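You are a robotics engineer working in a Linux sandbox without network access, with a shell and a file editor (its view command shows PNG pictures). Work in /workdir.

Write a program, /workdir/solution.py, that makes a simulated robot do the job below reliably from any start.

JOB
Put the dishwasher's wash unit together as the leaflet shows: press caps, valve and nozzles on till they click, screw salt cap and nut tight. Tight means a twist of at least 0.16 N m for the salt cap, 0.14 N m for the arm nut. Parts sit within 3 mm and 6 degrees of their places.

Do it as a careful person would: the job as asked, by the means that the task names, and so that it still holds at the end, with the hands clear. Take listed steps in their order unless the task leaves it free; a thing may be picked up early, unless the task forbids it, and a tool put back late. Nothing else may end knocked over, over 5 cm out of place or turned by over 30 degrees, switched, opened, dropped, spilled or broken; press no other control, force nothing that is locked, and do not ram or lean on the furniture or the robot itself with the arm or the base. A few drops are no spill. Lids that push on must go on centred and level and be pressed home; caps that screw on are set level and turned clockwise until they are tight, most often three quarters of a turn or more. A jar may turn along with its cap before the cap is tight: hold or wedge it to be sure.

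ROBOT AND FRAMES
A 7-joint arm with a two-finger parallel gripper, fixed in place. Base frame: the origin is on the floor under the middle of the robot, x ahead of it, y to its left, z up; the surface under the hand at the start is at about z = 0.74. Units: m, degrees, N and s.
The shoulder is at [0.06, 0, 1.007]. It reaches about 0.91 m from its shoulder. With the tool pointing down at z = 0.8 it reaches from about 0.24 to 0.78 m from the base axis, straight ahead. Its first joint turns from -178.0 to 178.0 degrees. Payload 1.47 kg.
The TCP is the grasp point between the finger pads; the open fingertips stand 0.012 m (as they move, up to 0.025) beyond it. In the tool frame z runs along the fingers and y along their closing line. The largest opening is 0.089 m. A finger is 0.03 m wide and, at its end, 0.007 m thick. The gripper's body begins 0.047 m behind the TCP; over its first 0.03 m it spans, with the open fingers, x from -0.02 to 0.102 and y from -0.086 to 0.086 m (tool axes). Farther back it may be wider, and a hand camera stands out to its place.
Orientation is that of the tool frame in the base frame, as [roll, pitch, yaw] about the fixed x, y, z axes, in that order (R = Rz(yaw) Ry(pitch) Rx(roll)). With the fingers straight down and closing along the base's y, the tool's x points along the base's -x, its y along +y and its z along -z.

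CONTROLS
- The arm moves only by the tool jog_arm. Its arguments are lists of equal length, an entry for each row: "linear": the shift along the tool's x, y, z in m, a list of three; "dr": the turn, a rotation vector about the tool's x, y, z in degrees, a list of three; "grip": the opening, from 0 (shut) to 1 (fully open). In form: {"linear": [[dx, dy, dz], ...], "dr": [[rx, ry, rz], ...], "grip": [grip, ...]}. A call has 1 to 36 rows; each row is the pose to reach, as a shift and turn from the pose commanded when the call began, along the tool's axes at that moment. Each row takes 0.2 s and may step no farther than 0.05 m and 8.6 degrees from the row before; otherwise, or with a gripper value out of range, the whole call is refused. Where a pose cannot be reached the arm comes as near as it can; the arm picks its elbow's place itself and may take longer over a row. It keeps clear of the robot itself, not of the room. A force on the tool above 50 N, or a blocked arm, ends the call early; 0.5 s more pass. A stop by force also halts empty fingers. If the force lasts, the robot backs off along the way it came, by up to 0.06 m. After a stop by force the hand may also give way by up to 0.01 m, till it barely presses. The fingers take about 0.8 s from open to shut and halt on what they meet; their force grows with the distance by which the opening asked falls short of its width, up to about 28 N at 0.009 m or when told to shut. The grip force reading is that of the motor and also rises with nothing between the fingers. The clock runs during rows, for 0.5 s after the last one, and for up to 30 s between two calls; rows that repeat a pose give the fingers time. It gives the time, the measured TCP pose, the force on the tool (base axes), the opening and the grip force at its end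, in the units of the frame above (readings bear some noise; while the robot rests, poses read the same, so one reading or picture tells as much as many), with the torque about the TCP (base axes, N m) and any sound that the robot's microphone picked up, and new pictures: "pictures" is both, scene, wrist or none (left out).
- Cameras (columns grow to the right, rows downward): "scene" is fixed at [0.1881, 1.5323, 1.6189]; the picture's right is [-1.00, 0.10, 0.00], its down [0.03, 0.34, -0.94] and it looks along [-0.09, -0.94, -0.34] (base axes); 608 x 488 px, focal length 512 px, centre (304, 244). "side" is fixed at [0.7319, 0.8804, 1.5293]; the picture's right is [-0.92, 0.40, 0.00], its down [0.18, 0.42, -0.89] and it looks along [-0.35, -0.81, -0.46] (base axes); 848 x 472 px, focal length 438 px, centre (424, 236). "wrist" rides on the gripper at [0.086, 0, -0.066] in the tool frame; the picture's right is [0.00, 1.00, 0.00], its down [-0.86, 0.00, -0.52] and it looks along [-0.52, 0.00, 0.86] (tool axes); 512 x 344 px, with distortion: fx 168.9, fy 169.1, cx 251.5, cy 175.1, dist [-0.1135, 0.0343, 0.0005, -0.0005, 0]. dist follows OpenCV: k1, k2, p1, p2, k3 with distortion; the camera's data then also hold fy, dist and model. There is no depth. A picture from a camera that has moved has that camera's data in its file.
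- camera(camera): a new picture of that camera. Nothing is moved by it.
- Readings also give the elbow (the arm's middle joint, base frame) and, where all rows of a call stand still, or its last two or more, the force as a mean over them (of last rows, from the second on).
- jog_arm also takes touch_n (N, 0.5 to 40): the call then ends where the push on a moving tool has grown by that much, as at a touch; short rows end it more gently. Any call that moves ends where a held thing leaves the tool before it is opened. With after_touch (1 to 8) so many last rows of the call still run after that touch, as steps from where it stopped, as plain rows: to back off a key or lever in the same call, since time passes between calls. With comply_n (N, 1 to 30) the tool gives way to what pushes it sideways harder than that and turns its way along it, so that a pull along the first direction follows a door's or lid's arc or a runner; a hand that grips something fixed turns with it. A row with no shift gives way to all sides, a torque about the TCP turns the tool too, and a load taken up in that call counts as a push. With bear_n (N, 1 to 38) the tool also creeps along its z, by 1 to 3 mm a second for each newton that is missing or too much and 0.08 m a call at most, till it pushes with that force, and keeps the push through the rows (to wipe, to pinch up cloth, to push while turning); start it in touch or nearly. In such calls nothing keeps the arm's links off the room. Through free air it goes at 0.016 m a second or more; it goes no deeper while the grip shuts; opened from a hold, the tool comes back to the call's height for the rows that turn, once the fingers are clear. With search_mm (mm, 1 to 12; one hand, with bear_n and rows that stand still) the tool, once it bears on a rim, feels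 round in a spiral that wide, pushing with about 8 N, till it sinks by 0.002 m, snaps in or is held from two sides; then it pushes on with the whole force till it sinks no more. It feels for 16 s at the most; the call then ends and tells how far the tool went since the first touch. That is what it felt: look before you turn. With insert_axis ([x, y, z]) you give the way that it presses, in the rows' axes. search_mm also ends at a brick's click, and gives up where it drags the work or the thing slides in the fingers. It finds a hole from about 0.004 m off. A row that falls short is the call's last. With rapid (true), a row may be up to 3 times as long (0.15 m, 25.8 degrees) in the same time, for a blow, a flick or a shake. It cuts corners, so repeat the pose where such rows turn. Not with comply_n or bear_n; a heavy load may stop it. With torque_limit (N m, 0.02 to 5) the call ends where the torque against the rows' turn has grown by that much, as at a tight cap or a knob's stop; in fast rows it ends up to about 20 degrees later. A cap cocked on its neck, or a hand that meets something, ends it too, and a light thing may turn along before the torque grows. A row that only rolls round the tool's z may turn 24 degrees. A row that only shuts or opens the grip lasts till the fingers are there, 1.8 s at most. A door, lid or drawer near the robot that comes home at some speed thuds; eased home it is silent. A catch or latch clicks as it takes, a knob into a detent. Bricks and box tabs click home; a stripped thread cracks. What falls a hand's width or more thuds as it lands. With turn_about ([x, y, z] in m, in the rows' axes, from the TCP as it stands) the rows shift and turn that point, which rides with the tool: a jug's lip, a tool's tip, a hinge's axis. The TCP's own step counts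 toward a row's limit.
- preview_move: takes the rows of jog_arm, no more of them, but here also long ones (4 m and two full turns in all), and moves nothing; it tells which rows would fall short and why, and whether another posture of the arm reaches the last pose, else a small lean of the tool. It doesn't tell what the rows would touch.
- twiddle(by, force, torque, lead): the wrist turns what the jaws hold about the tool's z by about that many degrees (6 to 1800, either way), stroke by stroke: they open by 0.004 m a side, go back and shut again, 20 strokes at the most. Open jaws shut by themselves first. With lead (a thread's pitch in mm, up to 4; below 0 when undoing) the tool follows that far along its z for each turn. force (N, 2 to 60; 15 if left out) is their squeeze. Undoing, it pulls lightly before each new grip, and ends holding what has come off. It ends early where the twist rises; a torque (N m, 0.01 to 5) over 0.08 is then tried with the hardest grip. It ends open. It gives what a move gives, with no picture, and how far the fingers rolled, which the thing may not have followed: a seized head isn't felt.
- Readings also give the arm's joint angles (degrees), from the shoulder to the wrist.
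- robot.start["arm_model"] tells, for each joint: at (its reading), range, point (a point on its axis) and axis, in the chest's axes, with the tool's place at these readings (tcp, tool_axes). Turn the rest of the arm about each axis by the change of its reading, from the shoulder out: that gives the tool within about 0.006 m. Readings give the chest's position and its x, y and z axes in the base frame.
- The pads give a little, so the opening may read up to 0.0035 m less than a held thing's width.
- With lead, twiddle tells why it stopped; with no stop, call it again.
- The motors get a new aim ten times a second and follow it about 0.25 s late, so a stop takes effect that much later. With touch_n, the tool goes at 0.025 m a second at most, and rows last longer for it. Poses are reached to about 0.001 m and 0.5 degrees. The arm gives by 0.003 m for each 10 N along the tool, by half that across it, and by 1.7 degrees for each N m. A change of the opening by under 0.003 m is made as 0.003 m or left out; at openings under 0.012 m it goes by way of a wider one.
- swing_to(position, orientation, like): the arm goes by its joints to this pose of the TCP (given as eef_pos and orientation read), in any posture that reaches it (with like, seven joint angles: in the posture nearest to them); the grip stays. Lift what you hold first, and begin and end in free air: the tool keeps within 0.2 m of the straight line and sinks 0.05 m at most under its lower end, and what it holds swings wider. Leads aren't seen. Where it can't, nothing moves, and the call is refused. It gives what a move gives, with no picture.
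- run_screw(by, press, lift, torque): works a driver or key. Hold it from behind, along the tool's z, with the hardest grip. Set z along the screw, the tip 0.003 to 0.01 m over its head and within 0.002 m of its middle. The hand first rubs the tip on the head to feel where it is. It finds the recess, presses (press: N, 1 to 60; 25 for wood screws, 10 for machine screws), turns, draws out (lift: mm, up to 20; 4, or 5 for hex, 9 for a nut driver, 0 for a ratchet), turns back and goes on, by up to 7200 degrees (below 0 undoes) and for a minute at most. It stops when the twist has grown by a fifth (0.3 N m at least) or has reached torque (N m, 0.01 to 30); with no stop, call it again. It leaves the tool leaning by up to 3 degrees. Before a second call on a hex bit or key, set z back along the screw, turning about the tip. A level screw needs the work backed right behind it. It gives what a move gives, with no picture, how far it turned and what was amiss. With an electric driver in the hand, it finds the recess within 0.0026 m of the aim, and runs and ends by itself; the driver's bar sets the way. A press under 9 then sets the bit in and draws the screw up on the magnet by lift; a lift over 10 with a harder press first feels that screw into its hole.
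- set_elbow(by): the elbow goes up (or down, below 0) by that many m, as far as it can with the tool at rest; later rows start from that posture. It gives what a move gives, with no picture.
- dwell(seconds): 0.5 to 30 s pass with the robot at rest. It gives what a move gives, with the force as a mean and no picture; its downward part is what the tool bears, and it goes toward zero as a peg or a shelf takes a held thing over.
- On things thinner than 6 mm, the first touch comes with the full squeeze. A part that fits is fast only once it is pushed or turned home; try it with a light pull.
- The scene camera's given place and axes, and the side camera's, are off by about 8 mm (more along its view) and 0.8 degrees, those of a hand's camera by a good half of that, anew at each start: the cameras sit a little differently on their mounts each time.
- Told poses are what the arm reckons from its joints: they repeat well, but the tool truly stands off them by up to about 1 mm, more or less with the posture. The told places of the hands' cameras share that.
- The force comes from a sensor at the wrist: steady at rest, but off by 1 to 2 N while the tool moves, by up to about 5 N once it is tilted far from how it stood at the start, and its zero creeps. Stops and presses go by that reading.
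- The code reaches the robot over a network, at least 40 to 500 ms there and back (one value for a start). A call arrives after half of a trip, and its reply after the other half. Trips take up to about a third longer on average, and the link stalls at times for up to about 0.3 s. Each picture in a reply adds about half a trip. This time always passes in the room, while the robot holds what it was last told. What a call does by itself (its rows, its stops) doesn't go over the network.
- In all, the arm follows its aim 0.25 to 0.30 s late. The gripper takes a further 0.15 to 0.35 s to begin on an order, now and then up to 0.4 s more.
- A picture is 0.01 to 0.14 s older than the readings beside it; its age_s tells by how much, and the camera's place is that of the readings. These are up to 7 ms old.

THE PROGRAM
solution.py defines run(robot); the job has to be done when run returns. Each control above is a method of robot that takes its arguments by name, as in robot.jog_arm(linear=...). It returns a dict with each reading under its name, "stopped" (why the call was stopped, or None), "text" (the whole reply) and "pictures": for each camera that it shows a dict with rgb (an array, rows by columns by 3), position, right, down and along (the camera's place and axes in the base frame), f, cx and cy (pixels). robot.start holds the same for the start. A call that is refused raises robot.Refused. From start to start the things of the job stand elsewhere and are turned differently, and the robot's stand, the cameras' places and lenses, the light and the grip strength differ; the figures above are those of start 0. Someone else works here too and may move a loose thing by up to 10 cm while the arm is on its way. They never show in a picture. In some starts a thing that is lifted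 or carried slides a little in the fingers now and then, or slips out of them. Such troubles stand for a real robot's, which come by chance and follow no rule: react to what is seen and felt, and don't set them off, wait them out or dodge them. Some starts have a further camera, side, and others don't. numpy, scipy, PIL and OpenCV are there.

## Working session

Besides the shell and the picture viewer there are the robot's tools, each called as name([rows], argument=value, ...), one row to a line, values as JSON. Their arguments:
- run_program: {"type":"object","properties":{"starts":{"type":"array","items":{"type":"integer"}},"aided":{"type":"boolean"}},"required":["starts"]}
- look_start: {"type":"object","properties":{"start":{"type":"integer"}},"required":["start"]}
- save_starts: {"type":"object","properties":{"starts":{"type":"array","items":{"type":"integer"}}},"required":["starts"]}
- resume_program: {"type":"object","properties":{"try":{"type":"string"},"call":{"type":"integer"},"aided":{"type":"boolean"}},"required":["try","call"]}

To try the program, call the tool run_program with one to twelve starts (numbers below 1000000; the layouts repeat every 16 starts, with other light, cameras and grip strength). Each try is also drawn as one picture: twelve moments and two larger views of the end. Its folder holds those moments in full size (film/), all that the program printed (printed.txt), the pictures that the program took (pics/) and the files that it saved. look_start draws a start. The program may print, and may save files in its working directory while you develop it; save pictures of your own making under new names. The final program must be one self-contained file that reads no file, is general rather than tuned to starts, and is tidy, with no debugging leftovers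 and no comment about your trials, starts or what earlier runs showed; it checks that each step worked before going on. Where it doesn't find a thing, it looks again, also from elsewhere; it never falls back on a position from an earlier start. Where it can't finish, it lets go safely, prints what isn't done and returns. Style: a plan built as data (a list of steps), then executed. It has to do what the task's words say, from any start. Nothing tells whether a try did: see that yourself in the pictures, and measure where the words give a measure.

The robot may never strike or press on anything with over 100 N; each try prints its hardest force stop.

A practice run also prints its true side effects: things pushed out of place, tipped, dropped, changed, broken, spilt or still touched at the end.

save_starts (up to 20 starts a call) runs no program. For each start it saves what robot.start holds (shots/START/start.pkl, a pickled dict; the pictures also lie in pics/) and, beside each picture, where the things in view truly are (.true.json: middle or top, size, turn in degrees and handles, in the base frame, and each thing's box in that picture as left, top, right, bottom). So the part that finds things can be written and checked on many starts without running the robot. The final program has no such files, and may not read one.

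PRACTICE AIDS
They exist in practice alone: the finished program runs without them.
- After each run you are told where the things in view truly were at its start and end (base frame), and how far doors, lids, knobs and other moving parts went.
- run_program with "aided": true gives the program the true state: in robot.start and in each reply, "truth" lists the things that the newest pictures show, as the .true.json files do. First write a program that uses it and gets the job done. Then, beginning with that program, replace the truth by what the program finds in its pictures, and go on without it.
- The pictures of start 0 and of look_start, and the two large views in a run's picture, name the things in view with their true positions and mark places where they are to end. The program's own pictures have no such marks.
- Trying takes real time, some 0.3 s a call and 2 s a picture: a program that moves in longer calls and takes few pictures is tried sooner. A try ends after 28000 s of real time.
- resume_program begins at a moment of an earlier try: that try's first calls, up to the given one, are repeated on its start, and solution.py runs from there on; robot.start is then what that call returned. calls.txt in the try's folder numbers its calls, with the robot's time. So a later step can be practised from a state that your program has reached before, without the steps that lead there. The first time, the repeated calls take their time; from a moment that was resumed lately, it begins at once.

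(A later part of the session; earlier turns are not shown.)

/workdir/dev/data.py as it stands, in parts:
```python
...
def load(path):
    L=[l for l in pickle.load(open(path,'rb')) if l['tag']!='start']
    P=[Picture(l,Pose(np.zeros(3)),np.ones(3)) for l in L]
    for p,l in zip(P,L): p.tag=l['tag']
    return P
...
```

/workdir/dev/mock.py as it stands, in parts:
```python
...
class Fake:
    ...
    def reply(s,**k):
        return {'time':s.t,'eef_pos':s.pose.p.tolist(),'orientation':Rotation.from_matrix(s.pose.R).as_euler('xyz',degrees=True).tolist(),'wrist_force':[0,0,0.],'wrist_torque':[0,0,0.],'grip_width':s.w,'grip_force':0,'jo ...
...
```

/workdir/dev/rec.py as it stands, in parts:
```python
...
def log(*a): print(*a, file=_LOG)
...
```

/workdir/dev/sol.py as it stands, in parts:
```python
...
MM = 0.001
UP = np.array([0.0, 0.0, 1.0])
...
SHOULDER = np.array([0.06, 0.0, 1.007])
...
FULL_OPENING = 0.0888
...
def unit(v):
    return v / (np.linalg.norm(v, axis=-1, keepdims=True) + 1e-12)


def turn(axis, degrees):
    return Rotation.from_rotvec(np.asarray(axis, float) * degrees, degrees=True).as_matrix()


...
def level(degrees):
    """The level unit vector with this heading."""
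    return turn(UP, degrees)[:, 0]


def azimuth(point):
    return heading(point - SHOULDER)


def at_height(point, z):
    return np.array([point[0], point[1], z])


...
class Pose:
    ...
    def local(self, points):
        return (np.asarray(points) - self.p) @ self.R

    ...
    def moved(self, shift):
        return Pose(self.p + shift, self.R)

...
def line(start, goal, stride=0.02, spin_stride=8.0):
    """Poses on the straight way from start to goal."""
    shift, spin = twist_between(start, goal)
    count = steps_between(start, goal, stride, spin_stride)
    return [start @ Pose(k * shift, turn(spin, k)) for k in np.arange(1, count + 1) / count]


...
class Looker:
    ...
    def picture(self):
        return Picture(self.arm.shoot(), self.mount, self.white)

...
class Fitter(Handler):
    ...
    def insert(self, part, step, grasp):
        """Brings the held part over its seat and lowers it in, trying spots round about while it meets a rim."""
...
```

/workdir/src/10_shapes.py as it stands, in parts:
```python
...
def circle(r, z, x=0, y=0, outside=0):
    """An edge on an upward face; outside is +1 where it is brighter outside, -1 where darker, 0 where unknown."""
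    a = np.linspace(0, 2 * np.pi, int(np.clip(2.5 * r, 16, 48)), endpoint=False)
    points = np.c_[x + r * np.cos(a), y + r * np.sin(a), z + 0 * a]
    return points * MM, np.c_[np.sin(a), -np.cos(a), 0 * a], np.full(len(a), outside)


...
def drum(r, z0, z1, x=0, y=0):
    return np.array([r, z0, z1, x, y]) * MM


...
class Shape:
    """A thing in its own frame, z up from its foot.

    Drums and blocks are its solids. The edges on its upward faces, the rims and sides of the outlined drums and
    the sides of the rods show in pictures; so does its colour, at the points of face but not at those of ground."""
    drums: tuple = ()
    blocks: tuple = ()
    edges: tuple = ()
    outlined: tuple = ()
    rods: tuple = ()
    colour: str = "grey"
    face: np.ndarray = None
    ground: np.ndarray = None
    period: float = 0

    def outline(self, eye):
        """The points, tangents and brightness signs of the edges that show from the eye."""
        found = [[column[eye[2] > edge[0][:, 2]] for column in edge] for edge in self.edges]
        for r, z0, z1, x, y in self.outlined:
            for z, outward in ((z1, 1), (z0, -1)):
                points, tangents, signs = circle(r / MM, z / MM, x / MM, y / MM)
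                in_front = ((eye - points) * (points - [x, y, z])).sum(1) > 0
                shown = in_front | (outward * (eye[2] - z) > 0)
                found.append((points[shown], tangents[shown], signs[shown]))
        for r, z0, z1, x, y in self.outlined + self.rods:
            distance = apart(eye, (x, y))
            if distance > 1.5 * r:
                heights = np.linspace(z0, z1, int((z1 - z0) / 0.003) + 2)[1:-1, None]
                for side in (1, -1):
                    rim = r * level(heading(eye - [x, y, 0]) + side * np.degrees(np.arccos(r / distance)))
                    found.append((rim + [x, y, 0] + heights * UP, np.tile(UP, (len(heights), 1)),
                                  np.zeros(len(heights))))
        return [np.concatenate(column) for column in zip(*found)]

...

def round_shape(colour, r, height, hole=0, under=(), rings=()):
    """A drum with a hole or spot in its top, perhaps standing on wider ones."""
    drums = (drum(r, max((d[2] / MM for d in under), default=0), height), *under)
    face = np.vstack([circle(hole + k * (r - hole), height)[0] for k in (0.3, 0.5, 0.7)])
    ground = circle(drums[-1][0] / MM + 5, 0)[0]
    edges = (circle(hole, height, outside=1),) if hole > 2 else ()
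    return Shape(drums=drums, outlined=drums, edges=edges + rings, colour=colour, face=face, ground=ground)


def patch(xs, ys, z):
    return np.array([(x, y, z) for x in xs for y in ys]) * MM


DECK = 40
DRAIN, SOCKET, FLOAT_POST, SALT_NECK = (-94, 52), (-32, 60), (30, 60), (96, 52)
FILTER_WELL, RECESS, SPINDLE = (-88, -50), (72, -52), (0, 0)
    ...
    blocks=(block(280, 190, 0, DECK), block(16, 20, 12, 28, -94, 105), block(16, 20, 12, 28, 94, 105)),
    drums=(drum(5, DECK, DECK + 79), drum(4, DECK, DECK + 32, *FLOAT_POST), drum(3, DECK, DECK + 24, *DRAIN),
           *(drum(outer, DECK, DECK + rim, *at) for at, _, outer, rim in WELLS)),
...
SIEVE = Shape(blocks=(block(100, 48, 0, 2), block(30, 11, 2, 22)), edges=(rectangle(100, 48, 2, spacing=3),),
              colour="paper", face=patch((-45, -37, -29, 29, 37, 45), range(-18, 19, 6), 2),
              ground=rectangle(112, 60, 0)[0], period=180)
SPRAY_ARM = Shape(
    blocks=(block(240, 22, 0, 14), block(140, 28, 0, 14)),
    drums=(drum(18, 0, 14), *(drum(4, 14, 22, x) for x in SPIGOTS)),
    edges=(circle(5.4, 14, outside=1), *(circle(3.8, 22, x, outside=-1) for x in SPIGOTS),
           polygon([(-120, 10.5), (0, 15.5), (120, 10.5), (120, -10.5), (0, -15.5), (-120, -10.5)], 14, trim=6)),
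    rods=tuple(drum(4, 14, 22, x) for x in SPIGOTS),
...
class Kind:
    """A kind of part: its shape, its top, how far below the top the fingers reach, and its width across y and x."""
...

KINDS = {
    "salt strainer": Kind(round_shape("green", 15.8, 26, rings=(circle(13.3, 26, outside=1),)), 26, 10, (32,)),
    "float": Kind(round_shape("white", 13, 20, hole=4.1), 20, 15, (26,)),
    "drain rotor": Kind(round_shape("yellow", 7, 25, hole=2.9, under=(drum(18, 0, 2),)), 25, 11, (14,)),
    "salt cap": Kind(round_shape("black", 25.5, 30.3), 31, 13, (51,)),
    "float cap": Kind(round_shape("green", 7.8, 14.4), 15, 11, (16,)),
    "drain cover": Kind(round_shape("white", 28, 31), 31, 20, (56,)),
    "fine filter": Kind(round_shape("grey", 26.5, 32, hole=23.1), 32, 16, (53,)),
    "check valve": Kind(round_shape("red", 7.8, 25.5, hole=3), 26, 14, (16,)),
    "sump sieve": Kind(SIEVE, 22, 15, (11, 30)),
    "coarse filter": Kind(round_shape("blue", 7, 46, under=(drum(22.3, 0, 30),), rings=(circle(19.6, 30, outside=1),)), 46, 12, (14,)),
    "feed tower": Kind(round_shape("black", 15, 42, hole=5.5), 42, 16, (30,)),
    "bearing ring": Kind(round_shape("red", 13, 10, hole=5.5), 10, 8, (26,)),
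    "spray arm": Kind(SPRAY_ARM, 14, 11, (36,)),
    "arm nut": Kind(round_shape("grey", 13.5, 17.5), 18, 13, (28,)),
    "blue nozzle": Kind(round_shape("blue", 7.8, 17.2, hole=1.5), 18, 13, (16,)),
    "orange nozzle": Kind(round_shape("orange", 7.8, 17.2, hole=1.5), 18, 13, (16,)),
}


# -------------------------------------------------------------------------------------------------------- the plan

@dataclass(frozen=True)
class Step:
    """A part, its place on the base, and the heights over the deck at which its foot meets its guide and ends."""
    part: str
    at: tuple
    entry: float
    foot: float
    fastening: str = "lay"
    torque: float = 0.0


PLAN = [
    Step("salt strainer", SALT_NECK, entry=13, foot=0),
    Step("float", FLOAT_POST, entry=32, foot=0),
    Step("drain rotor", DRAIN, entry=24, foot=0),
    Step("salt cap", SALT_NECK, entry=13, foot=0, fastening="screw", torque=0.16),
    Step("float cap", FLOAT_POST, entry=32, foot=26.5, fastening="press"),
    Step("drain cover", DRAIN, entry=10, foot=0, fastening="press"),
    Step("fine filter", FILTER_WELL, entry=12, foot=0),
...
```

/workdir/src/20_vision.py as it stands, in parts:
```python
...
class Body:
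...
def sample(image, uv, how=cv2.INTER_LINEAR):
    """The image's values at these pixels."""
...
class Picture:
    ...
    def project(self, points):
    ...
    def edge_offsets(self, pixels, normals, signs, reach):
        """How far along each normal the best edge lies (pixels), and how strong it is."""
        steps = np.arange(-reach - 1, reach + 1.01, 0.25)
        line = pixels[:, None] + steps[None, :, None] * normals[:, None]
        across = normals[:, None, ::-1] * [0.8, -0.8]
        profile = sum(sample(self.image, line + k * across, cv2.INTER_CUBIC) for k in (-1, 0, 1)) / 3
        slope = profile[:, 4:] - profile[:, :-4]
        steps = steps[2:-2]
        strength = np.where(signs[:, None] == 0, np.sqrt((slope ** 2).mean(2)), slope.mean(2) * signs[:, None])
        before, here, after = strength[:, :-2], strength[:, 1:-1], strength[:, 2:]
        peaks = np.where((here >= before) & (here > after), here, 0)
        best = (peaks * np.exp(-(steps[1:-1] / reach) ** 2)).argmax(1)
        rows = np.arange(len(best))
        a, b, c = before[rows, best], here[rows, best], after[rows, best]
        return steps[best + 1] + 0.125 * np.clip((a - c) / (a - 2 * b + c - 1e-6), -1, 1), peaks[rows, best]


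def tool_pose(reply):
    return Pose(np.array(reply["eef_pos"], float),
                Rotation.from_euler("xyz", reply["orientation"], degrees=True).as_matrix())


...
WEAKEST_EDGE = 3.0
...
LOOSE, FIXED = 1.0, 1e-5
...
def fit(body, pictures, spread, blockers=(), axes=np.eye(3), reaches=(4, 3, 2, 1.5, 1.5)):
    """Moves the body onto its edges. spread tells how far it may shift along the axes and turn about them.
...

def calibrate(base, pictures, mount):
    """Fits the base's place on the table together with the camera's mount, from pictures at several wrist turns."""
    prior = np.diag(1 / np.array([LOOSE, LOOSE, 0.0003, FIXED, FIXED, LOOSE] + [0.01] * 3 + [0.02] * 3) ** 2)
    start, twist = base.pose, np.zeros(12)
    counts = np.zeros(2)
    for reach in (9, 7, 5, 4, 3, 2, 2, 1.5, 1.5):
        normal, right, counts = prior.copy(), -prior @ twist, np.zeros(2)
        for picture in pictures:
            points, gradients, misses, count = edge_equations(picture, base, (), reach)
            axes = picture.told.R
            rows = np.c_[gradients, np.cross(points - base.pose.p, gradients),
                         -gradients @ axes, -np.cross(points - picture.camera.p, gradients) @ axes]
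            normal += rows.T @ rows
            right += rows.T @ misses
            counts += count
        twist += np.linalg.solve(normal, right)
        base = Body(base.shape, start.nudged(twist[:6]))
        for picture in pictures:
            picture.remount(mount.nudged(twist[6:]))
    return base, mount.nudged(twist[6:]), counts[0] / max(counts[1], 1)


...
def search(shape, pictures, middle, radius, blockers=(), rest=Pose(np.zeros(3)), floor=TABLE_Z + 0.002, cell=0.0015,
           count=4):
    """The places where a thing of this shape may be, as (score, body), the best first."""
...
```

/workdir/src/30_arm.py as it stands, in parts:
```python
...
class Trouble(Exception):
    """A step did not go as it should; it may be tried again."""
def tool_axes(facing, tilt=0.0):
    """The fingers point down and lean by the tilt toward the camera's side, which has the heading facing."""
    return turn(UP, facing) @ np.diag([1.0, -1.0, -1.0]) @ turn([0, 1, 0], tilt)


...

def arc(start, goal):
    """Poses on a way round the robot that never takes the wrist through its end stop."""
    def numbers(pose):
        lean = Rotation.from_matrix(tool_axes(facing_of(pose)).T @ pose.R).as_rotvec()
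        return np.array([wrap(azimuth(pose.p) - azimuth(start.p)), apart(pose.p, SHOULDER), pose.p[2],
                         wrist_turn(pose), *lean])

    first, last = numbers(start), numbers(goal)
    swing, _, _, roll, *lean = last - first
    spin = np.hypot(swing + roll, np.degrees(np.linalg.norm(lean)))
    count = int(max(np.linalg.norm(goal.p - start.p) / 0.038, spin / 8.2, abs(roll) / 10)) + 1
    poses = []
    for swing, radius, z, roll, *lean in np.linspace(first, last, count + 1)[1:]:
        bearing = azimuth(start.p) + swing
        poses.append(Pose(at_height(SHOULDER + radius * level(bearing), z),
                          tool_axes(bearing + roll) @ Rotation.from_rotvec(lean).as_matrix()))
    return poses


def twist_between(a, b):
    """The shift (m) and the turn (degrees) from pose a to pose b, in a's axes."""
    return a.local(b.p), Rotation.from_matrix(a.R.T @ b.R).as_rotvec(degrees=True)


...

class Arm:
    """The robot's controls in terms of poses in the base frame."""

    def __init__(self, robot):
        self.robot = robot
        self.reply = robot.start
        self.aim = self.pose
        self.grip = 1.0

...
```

View /workdir/pics/a.png

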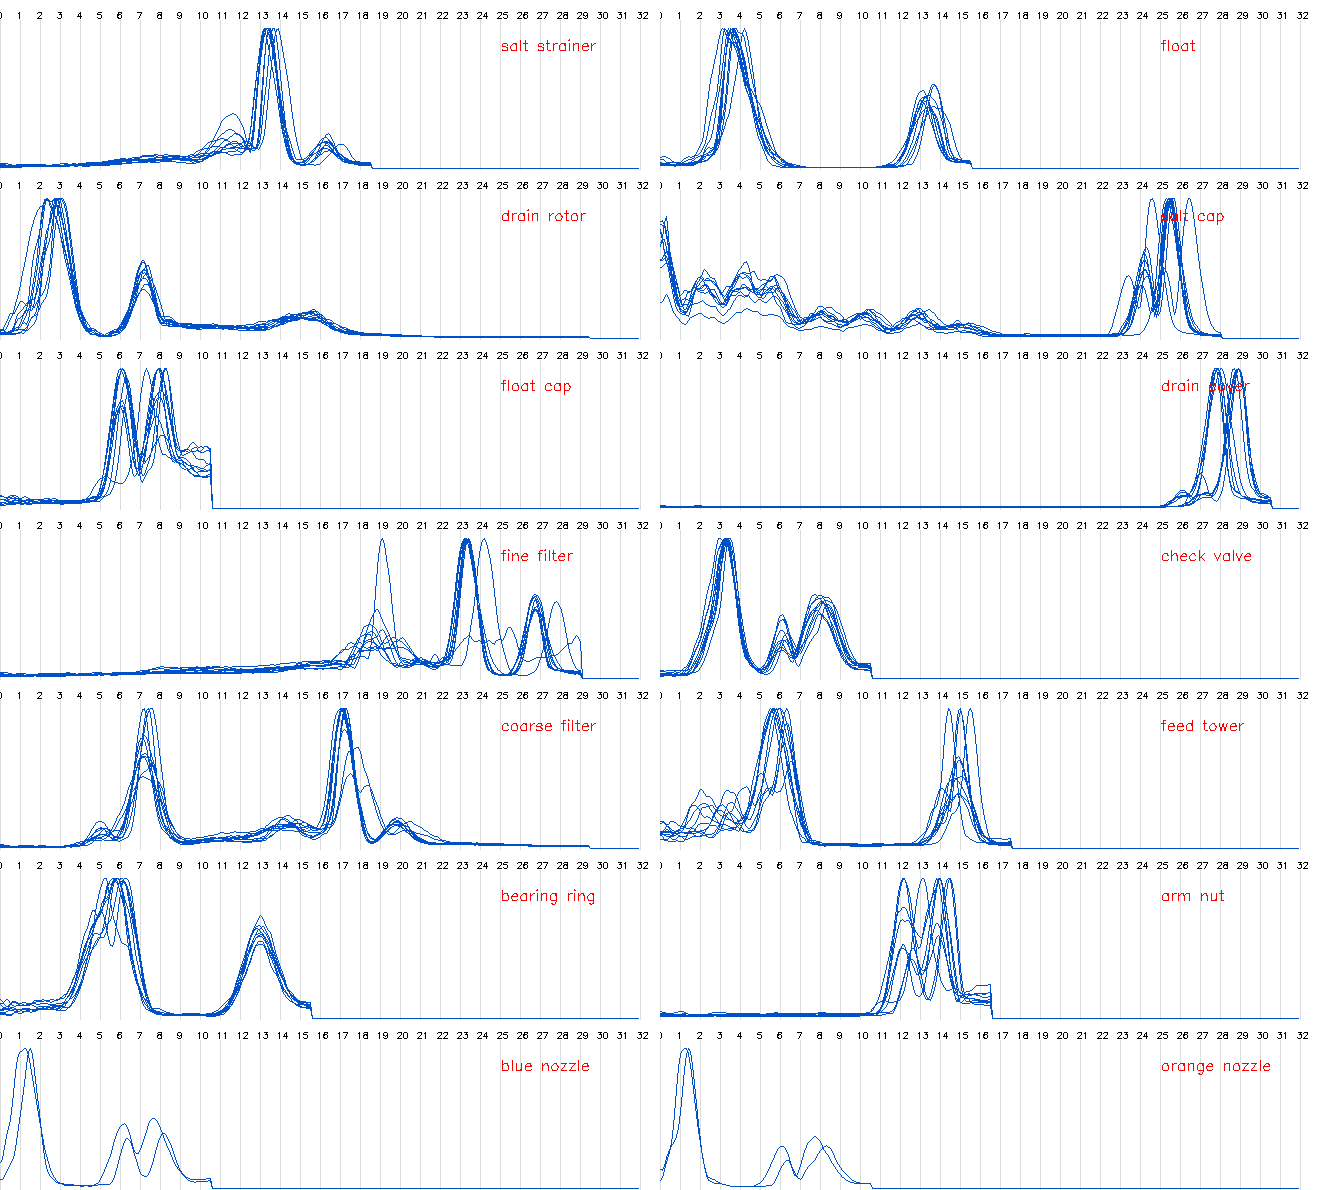

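```bash
cd /workdir && cat runs/00[78]_start*/log.txt | grep '^  #' | sed -n 's/.*j3,7 [-0-9,]* //p' | sed 's/[-0-9.]\+/N/g' | sort | uniq -c | sort -rn | cut -c1-260
python - <<'E'
import pickle,glob
import sys; sys.path.insert(0,'/workdir/dev')
for f in sorted(glob.glob('/workdir/shots/*/start.pkl'),key=lambda s:int(s.split('/')[-2])):
    s=pickle.load(open(f,'rb')); print(f.split('/')[-2],[round(x,2) for x in s['eef_pos']],[round(x) for x in s['orientation']],[round(x) for x in s['joint angles']])
print([ (j['range']) for j in s['arm_model']['joints']] if 'joints' in s['arm_model'] else s['arm_model'].keys())
E
```

```text
   2014 stopped in row N: the force on the tool changed by as much as was asked; the commanded pose now lies on the row's line, as far along as the tool got
     24 heard: snap
      7 stopped in row N: the torque grew by the amount asked; the commanded pose is now the measured one
      5 the tool went since the first touch: [N, N, N]
      5 fingers rolled: N strokes: N
      4 fingers rolled: N strokes: N stopped: the twist at the wrist rose to the torque asked for
      3 the tool went since the first touch: [N, N, N] stopped in row N: it sank and bears again, or is held from two sides; the commanded pose is now the measured one
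      2 heard: thud
      1 stopped in row N: the held thing left the tool; the commanded pose is now the measured one
      1 out of reach, approached as far as the arm can: row N (row N: the arm would meet the robot's body; short by N m and N degrees)
      1 out of reach, approached as far as the arm can: row N (row N: the arm can't take that pose from this posture; short by N m and N degrees)
      1 out of reach, approached as far as the arm can: row N (row N: joint N at its end (N is at the shoulder); short by N m and N degrees)
      1 heard: thud, thud stopped in row N: the force on the tool changed by as much as was asked; the commanded pose now lies on the row's line, as far along as the tool got
      1 heard: thud, thud
      1 fingers rolled: N strokes: N stopped: the jaws are shut, and hold nothing
0 [0.25, -0.35, 1.05] [-180, 0, 180] [-60, -16, -1, 120, 0, 76, 119]
1 [0.13, 0.47, 1.0] [-180, 0, 180] [81, 0, 1, 111, 0, 69, -98]
2 [0.42, 0.33, 1.05] [-180, 0, 180] [41, 2, 2, 102, 0, 77, -137]
3 [0.32, 0.38, 1.1] [180, 0, -180] [55, -2, 0, 98, 0, 84, -125]
4 [0.41, -0.02, 1.05] [180, 0, -180] [72, -52, -51, 125, -37, 93, -147]
5 [0.46, -0.04, 1.01] [-180, 0, 180] [70, -36, -61, 123, -32, 78, -158]
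6 [0.53, -0.04, 1.03] [-180, 0, 180] [-110, -50, 74, 104, 48, 93, 139]
7 [0.16, 0.38, 1.07] [-180, 0, -180] [76, -17, 0, 117, 0, 80, -104]
8 [0.5, 0.09, 1.03] [180, 0, -180] [98, -28, -73, 112, -28, 79, -147]
9 [0.44, 0.14, 1.04] [180, 0, -180] [87, -28, -55, 119, -23, 79, -140]
10 [0.45, 0.15, 1.01] [180, 0, -180] [97, -31, -62, 120, -28, 77, -135]
11 [0.47, 0.08, 1.0] [-180, 0, -180] [91, -37, -65, 122, -34, 78, -141]
12 [0.36, 0.15, 1.09] [-180, 0, -180] [88, -41, -41, 120, -26, 93, -127]
13 [0.45, 0.11, 1.0] [180, 0, -180] [83, -28, -57, 125, -24, 73, -143]
14 [0.41, 0.34, 1.06] [180, 0, 180] [43, 2, 2, 100, 0, 79, -136]
15 [0.45, 0.0, 0.99] [-180, 0, 180] [80, -45, -62, 126, -39, 82, -146]
16 [0.39, -0.36, 1.08] [180, 0, 180] [-46, 2, -2, 95, 0, 82, 132]
17 [0.37, 0.38, 1.1] [180, 0, 180] [50, 4, 1, 91, 0, 86, -129]
32 [0.35, -0.31, 1.02] [180, 0, 180] [-46, -10, 0, 119, 0, 71, 134]
33 [0.41, 0.34, 1.07] [-180, 0, -180] [43, 2, 2, 97, 0, 81, -135]
48 [0.44, 0.14, 1.04] [180, 0, 180] [86, -28, -54, 119, -23, 79, -140]
49 [0.38, 0.1, 1.1] [180, 0, 180] [70, -37, -35, 119, -20, 92, -140]
64 [0.34, -0.3, 1.01] [180, 0, 180] [-47, -14, 0, 124, 0, 70, 133]
80 [0.34, -0.32, 1.05] [-180, 0, -180] [-49, -11, 0, 114, 0, 76, 130]
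96 [0.46, -0.1, 1.07] [-180, 0, -180] [-40, -14, 23, 113, 6, 80, 161]
112 [0.17, -0.45, 1.1] [-180, 0, 180] [-76, -3, 0, 99, 0, 84, 104]
128 [0.46, -0.03, 1.0] [180, 0, 180] [71, -35, -61, 124, -31, 77, -157]
dict_keys(['at', 'range', 'point', 'axis', 'slides', 'tcp', 'tool_axes'])
```

```bash
cd /workdir && mkdir -p old && cp -r src old/src008 && python - <<'E'
import re
def sub(path,a,b,count=1):
    s=open(path).read(); assert a in s,(path,a); open(path,'w').write(s.replace(a,b,count))
P='src/10_shapes.py'
sub(P,'''    the sides of the rods show in pictures; so does its colour, at the points of face but not at those of ground."""
    drums: tuple = ()
    blocks: tuple = ()
    edges: tuple = ()
''','''    the sides of the rods show in pictures, and from close by the details too; so does its colour, at the points
    of face but not at those of ground."""
    drums: tuple = ()
    blocks: tuple = ()
    edges: tuple = ()
    details: tuple = ()
''')
sub(P,'''        found = [[column[eye[2] > edge[0][:, 2]] for column in edge] for edge in self.edges]
''','''        edges = self.edges + (self.details if np.linalg.norm(eye) < 0.18 else ())
        found = [[column[eye[2] > edge[0][:, 2]] for column in edge] for edge in edges]
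''')
s=open(P).read()
a=s.index('def round_shape'); b=s.index('def patch')
s=s[:a]+'''def round_shape(colour, r, height, hole=0, chamfer=0, under=(), rings=()):
    """A drum with a hole or spot in its top, perhaps chamfered, perhaps standing on a wider one."""
    walls = (drum(r, under[0][2] / MM if under else 0, height - chamfer), *under)
    crown = (drum(r - chamfer, height - chamfer, height),) if chamfer else ()
    mouth = (circle(hole, height, outside=1),) if hole else ()
    edges = rings + (mouth if hole > 2 else ())
    details = (mouth if hole <= 2 else ()) + ((circle(r - chamfer, height),) if chamfer else ())
    face = np.vstack([circle(hole + k * (r - hole), height)[0] for k in (0.3, 0.5, 0.7)])
    ground = circle(walls[-1][0] / MM + 5, 0)[0]
    return Shape(drums=crown + walls, outlined=walls, edges=edges, details=details, colour=colour, face=face,
                 ground=ground)


'''+s[b:]
a=s.index('KINDS = {')
s=s[:a]+'''KINDS = {
    "salt strainer": Kind(round_shape("green", 16, 26, rings=(circle(13.3, 26, outside=1),), hole=0), 26, 10, (32,)),
    "float": Kind(round_shape("white", 13, 20, hole=4.1), 20, 15, (26,)),
    "drain rotor": Kind(round_shape("yellow", 7, 25, hole=2.9, under=(drum(18, 0, 2),)), 25, 11, (14,)),
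    "salt cap": Kind(round_shape("black", 26, 31, chamfer=1.9), 31, 13, (51,)),
    "float cap": Kind(round_shape("green", 8, 15, chamfer=1.9), 15, 11, (16,)),
    "drain cover": Kind(round_shape("white", 28, 30.5), 31, 20, (56,)),
    "fine filter": Kind(round_shape("grey", 26.6, 32, hole=23.2), 32, 16, (53,)),
    "check valve": Kind(round_shape("red", 8, 26, hole=3.3, chamfer=1.9), 26, 14, (16,)),
    "sump sieve": Kind(SIEVE, 22, 15, (11, 30)),
    "coarse filter": Kind(round_shape("blue", 7, 46, under=(drum(22.3, 0, 30),), rings=(circle(19.6, 30, outside=1),)),
                          46, 12, (14,)),
    "feed tower": Kind(round_shape("black", 15, 42, hole=5.9), 42, 16, (30,)),
    "bearing ring": Kind(round_shape("red", 13, 10, hole=5.9), 10, 8, (26,)),
    "spray arm": Kind(SPRAY_ARM, 14, 11, (36,)),
    "arm nut": Kind(round_shape("grey", 14, 18, chamfer=1.9), 18, 13, (28,)),
    "blue nozzle": Kind(round_shape("blue", 8, 18, hole=1.4, chamfer=1.9), 18, 13, (16,)),
    "orange nozzle": Kind(round_shape("orange", 8, 18, hole=1.4, chamfer=1.9), 18, 13, (16,)),
}


# -------------------------------------------------------------------------------------------------------- the plan

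@dataclass(frozen=True, eq=False)
class Step:
    """A part, what is done with it, and its place on the base.

    The heights are those of its foot over the deck: it passes over what it is to cover, meets its guide at entry,
    comes to rest there under a light push, and ends at home. A screw has a pitch and is tight at the torque."""
    action: str
    part: str
    at: tuple
    entry: float
    rest: float
    home: float
    over: float = 0
    pitch: float = 0
    torque: float = 0


PLAN = [
    Step("lay", "salt strainer", SALT_NECK, entry=13.2, rest=0, home=0),
    Step("lay", "float", FLOAT_POST, entry=33.7, rest=0, home=0),
    Step("lay", "drain rotor", DRAIN, entry=19, rest=0, home=0),
    Step("screw", "salt cap", SALT_NECK, over=26, entry=14, rest=6.9, home=1, pitch=4, torque=0.16),
    Step("press", "float cap", FLOAT_POST, entry=33.7, rest=27.2, home=25.9),
    Step("press", "drain cover", DRAIN, over=25, entry=11, rest=1.3, home=0),
    Step("lay", "fine filter", FILTER_WELL, entry=12.2, rest=0, home=0),
    Step("press", "check valve", SOCKET, entry=8.4, rest=8.4, home=0),
    Step("lay", "sump sieve", RECESS, entry=5.2, rest=0, home=0),
    Step("lay", "coarse filter", FILTER_WELL, entry=32, rest=2.6, home=2.6),
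    Step("lay", "feed tower", SPINDLE, entry=80, rest=0, home=0),
    Step("lay", "bearing ring", SPINDLE, entry=80, rest=42, home=42),
    Step("lay", "spray arm", SPINDLE, entry=80, rest=52, home=52),
    Step("screw", "arm nut", SPINDLE, entry=80, rest=76.5, home=69.1, pitch=1.25, torque=0.14),
    *(Step("press", "blue nozzle", (x, 0), entry=74.2, rest=74.2, home=66) for x in (-45, 45, -77, 77)),
    *(Step("press", "orange nozzle", (x, 0), entry=74.2, rest=74.2, home=66) for x in (-109, 109)),
]
'''
s=s.replace('rings=(circle(13.3, 26, outside=1),), hole=0)','rings=(circle(13.3, 26, outside=1),))')
s=s.replace('drum(5, DECK, DECK + 79), drum(4, DECK, DECK + 32, *FLOAT_POST), drum(3, DECK, DECK + 24, *DRAIN),','drum(5, DECK, DECK + 80), drum(4, DECK, DECK + 34, *FLOAT_POST), drum(3, DECK, DECK + 19, *DRAIN),')
open(P,'w').write(s)

P='src/20_vision.py'
sub(P,'''        slope = profile[:, 4:] - profile[:, :-4]
        steps = steps[2:-2]
        strength = np.where(signs[:, None] == 0, np.sqrt((slope ** 2).mean(2)), slope.mean(2) * signs[:, None])
''','''        strength = edge_strength(profile[:, 4:] - profile[:, :-4], signs[:, None])
        steps = steps[2:-2]
''')
sub(P,'''def tool_pose(reply):''','''def edge_strength(slope, signs):
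    return np.where(signs == 0, np.sqrt((slope ** 2).mean(-1)), slope.mean(-1) * signs)


def tool_pose(reply):''')
sub(P,'''def calibrate(base''','''def likeliest(body, picture, poses, blockers=()):
    """The body at the one of these nearby poses at which most of its edges show."""
    points, _, normals, signs = picture.outline(body, blockers)
    if len(points) == 0:
        return body
    pixels = picture.project(np.array([pose(body.pose.local(points)) for pose in poses]))
    slope = sample(picture.image, pixels + normals / 2) - sample(picture.image, pixels - normals / 2)
    votes = np.sqrt(np.clip(edge_strength(slope, signs), 0, 10 * WEAKEST_EDGE)).sum(1)
    return Body(body.shape, poses[votes.argmax()])


def locate(body, picture, blockers, rise=0.0007):
    """Fits a body that stands within a few millimetres of its pose; returns it and the share of matching edges."""
    steps = np.arange(-0.004, 0.0041, 0.0004)
    body = likeliest(body, picture, [body.pose.moved((x, y, 0)) for x in steps for y in steps], blockers)
    reaches = (4, 3, 2, 1.5, 1.5) if body.shape.period else (1.5, 1.5, 1.5)
    return fit(body, [picture], (0.01, 0.01, rise, FIXED, FIXED, 0.1), blockers, reaches=reaches)[:2]


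def calibrate(base''')
E
cat > src/30_arm_new.tmp <<'E'
class Arm:
    """The robot's controls in terms of poses in the base frame."""

    def __init__(self, robot):
        self.robot = robot
        self.reply = robot.start
        self.grip = 1.0
        self.clicks = 0
        self.settle()

    @property
    def pose(self):
        return tool_pose(self.reply)

    @property
    def opening(self):
        return self.reply["grip_width"]

    @property
    def force(self):
        return np.array(self.reply.get("mean force", self.reply["wrist_force"])) - self.unloaded[0]

    @property
    def twist(self):
        """The torque that resists a clockwise turn."""
        return self.reply["wrist_torque"][2] - self.unloaded[1]

    def settle(self):
        """At rest in free air: counts further moves from the measured pose, and loads from the present readings."""
        self.aim = self.pose
        self.unloaded = (np.array(self.reply.get("mean force", self.reply["wrist_force"]), float),
                         self.reply["wrist_torque"][2])

    def order(self, control, **arguments):
        try:
            self.reply = control(**arguments)
        except self.robot.Refused as refusal:
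            raise Trouble(f"the robot refused a move ({refusal})")
        self.clicks += bool(re.search(r"heard:.*(snap|click)", self.reply["text"]))

    def follow(self, poses, opening=None, **options):
        """Goes through the poses, a row each; returns why it was stopped, or None."""
        if opening is not None:
            self.grip = float(np.clip(opening / FULL_OPENING, 0, 1))
        poses = [pose for a, b in zip([self.aim, *poses], poses) for pose in line(a, b, 0.048, 8.5)]
        for first in range(0, len(poses), 36):
            rows = poses[first:first + 36]
            shifts, spins = zip(*(twist_between(self.aim, pose) for pose in rows))
            self.order(self.robot.jog_arm, linear=np.array(shifts).tolist(), dr=np.array(spins).tolist(),
                       grip=[self.grip] * len(rows), **options)
            stop = self.reply["stopped"]
            self.aim = self.aim_after(stop, [self.aim, *rows]) if stop else rows[-1]
            if stop and "left the tool" in stop:
                raise Trouble("the part slipped out of the fingers")
            if stop:
                return stop

    def aim_after(self, stop, rows):
        """A touch leaves the commanded pose on the line of its row; other stops leave it at the measured pose."""
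        row = re.search(r"row (\d+).*on the row's line", stop)
        if not row:
            return self.pose
        a, b = rows[int(row[1]) - 1], rows[int(row[1])]
        way = unit(b.p - a.p)
        return Pose(a.p + way * ((self.pose.p - a.p) @ way), b.R)

    def move(self, poses, opening=None):
        """Goes through the poses in free air and comes to rest."""
        stop = self.follow(poses + poses[-1:], opening)
        shift, spin = twist_between(self.aim, self.pose)
        if stop or np.linalg.norm(shift) > 0.005 or np.linalg.norm(spin) > 2.5:
            self.aim = self.pose
            raise Trouble(f"the arm did not get there ({stop or 'it fell short'})")

    def touch(self, goal, stride, force=3):
        """Goes straight toward the goal; tells whether something was met on the way."""
        return bool(self.follow(line(self.aim, goal, stride), touch_n=force))

    def bear(self, push):
        """Bears down with about this force, and eases what pushes sideways."""
        goal = self.aim.moved((push - self.force[2]) * give(self.aim.p) + 0.00015 * self.force * (1, 1, 0))
        return self.follow(line(self.aim, goal, 0.002) + [goal] * 2)

    def set_opening(self, opening):
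        self.follow([self.aim], opening)

    def unwind(self):
        """From high over the table, swings to the plain posture: elbow up, wrist in the middle of its range."""
        bearing = float(np.clip(azimuth(self.pose.p), -150, 150))
        position = at_height(SHOULDER + 0.4 * level(bearing), 1.12)
        orientation = Rotation.from_matrix(tool_axes(bearing)).as_euler("xyz", degrees=True)
        self.order(self.robot.swing_to, position=position.tolist(), orientation=orientation.tolist(),
                   like=[bearing, 0, 0, 100, 0, 80, 0])
        self.settle()

    def shoot(self):
        """The latest readings with a new picture of the hand camera."""
        return {**self.reply, "pictures": self.robot.camera(camera="wrist")["pictures"]}
E
python - <<'E'
s=open('/workdir/src/30_arm.py').read()
s=s[:s.index('class Arm:')]+open('/workdir/src/30_arm_new.tmp').read()
s=s.replace('''def arc(start, goal):''','''def give(point):
    """How far the aim has to lead the tool for each newton of downward push; the arm yields upward and outward."""
    return -0.00053 * UP - 0.0002 * level(azimuth(point))


def arc(start, goal):''')
open('/workdir/src/30_arm.py','w').write(s)
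E
rm src/30_arm_new.tmp; grep -h 'mean force' -r runs/008_start3/calls.txt | head -2; cd dev; python -c "
import pickle;r=pickle.load(open('../runs/008_start3/p0063.pkl','rb'));print(r.keys());print(r['text'][:900])"
```

```text
dict_keys(['stopped', 'text', 'time', 'eef_pos', 'orientation', 'wrist_force', 'wrist_torque', 'grip_width', 'grip_force', 'joint angles', 'elbow', "joints allow a turn about the tool's z of", 'chest position', 'chest axes', 'pictures'])
time: 162.8
eef_pos: [0.2202, 0.4901, 0.8291]
orientation: [-179.6, -0.1, 71.9]
wrist_force: [0.8, -0.3, 0.8]
wrist_torque: [0.04, 0.11, -0.01]
grip_width: 0.041
grip_force: 0.1
joint angles: [49.0, 20.7, 24.1, 116.6, -11.2, 44.8, 7.7]
elbow: [0.1408, 0.1261, 1.2638]
joints allow a turn about the tool's z of: [180.0, -210.0]
chest position: [0.0001, 0.0, 1.0069]
chest axes: [[1.0, 0.0, 0.0], [0.0, 1.0, 0.0], [0.0, 0.0, 1.0]]
```

```bash
cd /workdir/dev; python -c "
import pickle,glob
ks=set()
for f in glob.glob('../runs/008_start3/p0[01]*.pkl'):
    r=pickle.load(open(f,'rb'))
    for k in r:
        if k not in ks and ('mean' in k or 'force' in k): print(k,r[k])
        ks.add(k)
"; grep -h "mean" ../runs/00*/log.txt | head -3 | cut -c1-200; head -c 600 ../runs/008_start3/calls.txt
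```

```text
wrist_force [0.0, -0.4, 1.0]
mean force [0.01, -0.39, 0.87]
grip_force 27.7
1 1.0 s jog_arm
2 5.7 s jog_arm
3 5.8 s camera
4 10.4 s jog_arm
5 10.5 s camera
6 12.8 s jog_arm
7 12.9 s camera
8 15.2 s jog_arm
9 15.3 s camera
10 17.7 s jog_arm
11 17.8 s camera
12 20.1 s jog_arm
13 20.2 s camera
14 27.8 s jog_arm
15 27.9 s camera
16 31.4 s jog_arm
17 31.5 s camera
18 35.0 s jog_arm
19 35.1 s camera
20 38.6 s jog_arm
21 38.7 s camera
22 45.3 s jog_arm
23 45.4 s camera
24 47.5 s jog_arm
25 47.6 s camera
26 49.7 s jog_arm
27 49.8 s camera
28 51.9 s jog_arm
29 52.0 s camera
30 83.8 s jog_arm
31 83.9 s camera
32 86.0 s jog_arm
33 86.1 s camera
34 88.2 s jog_arm
35 88.3 s camera
```

```bash
cd /workdir/dev; python - <<'E'
import re,glob,numpy as np
rows=[]
for d in glob.glob('../runs/008_start*'):
    L=open(d+'/log.txt').read().split('\n')
    for i,l in enumerate(L):
        if l.startswith('   over') and L[i+2].startswith('   probe'):
            o=np.array(re.search(r'\[(.*)\]',l)[1].split(),float)
            p=np.array(eval(re.search(r' p(\[.*?\])',L[i+1])[1]));F=np.array(eval(re.search(r' F(\[.*?\])',L[i+1])[1]))
            f=np.array(re.search(r'foot \[(.*?)\]',L[i+2])[1].split(),float)
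            u=(p[:2]-[60,0]);u/=np.linalg.norm(u);t=np.array([-u[1],u[0]])
            if np.linalg.norm(F[:2])<1: rows.append([o[:2]@u,o[:2]@t,f[:2]@u,f[:2]@t])
r=np.array(rows);print(len(r));print('mean',r.mean(0).round(2),'std',r.std(0).round(2),'max',abs(r).max(0).round(2));print(np.corrcoef(r.T).round(2))
E
```

```text
154
mean [-0.17 -0.03  0.15  0.07] std [0.62 0.5  0.38 0.45] max [2.26 2.04 1.14 1.99]
[[ 1.   -0.04 -0.18  0.01]
 [-0.04  1.    0.02 -0.43]
 [-0.18  0.02  1.   -0.04]
 [ 0.01 -0.43 -0.04  1.  ]]
```

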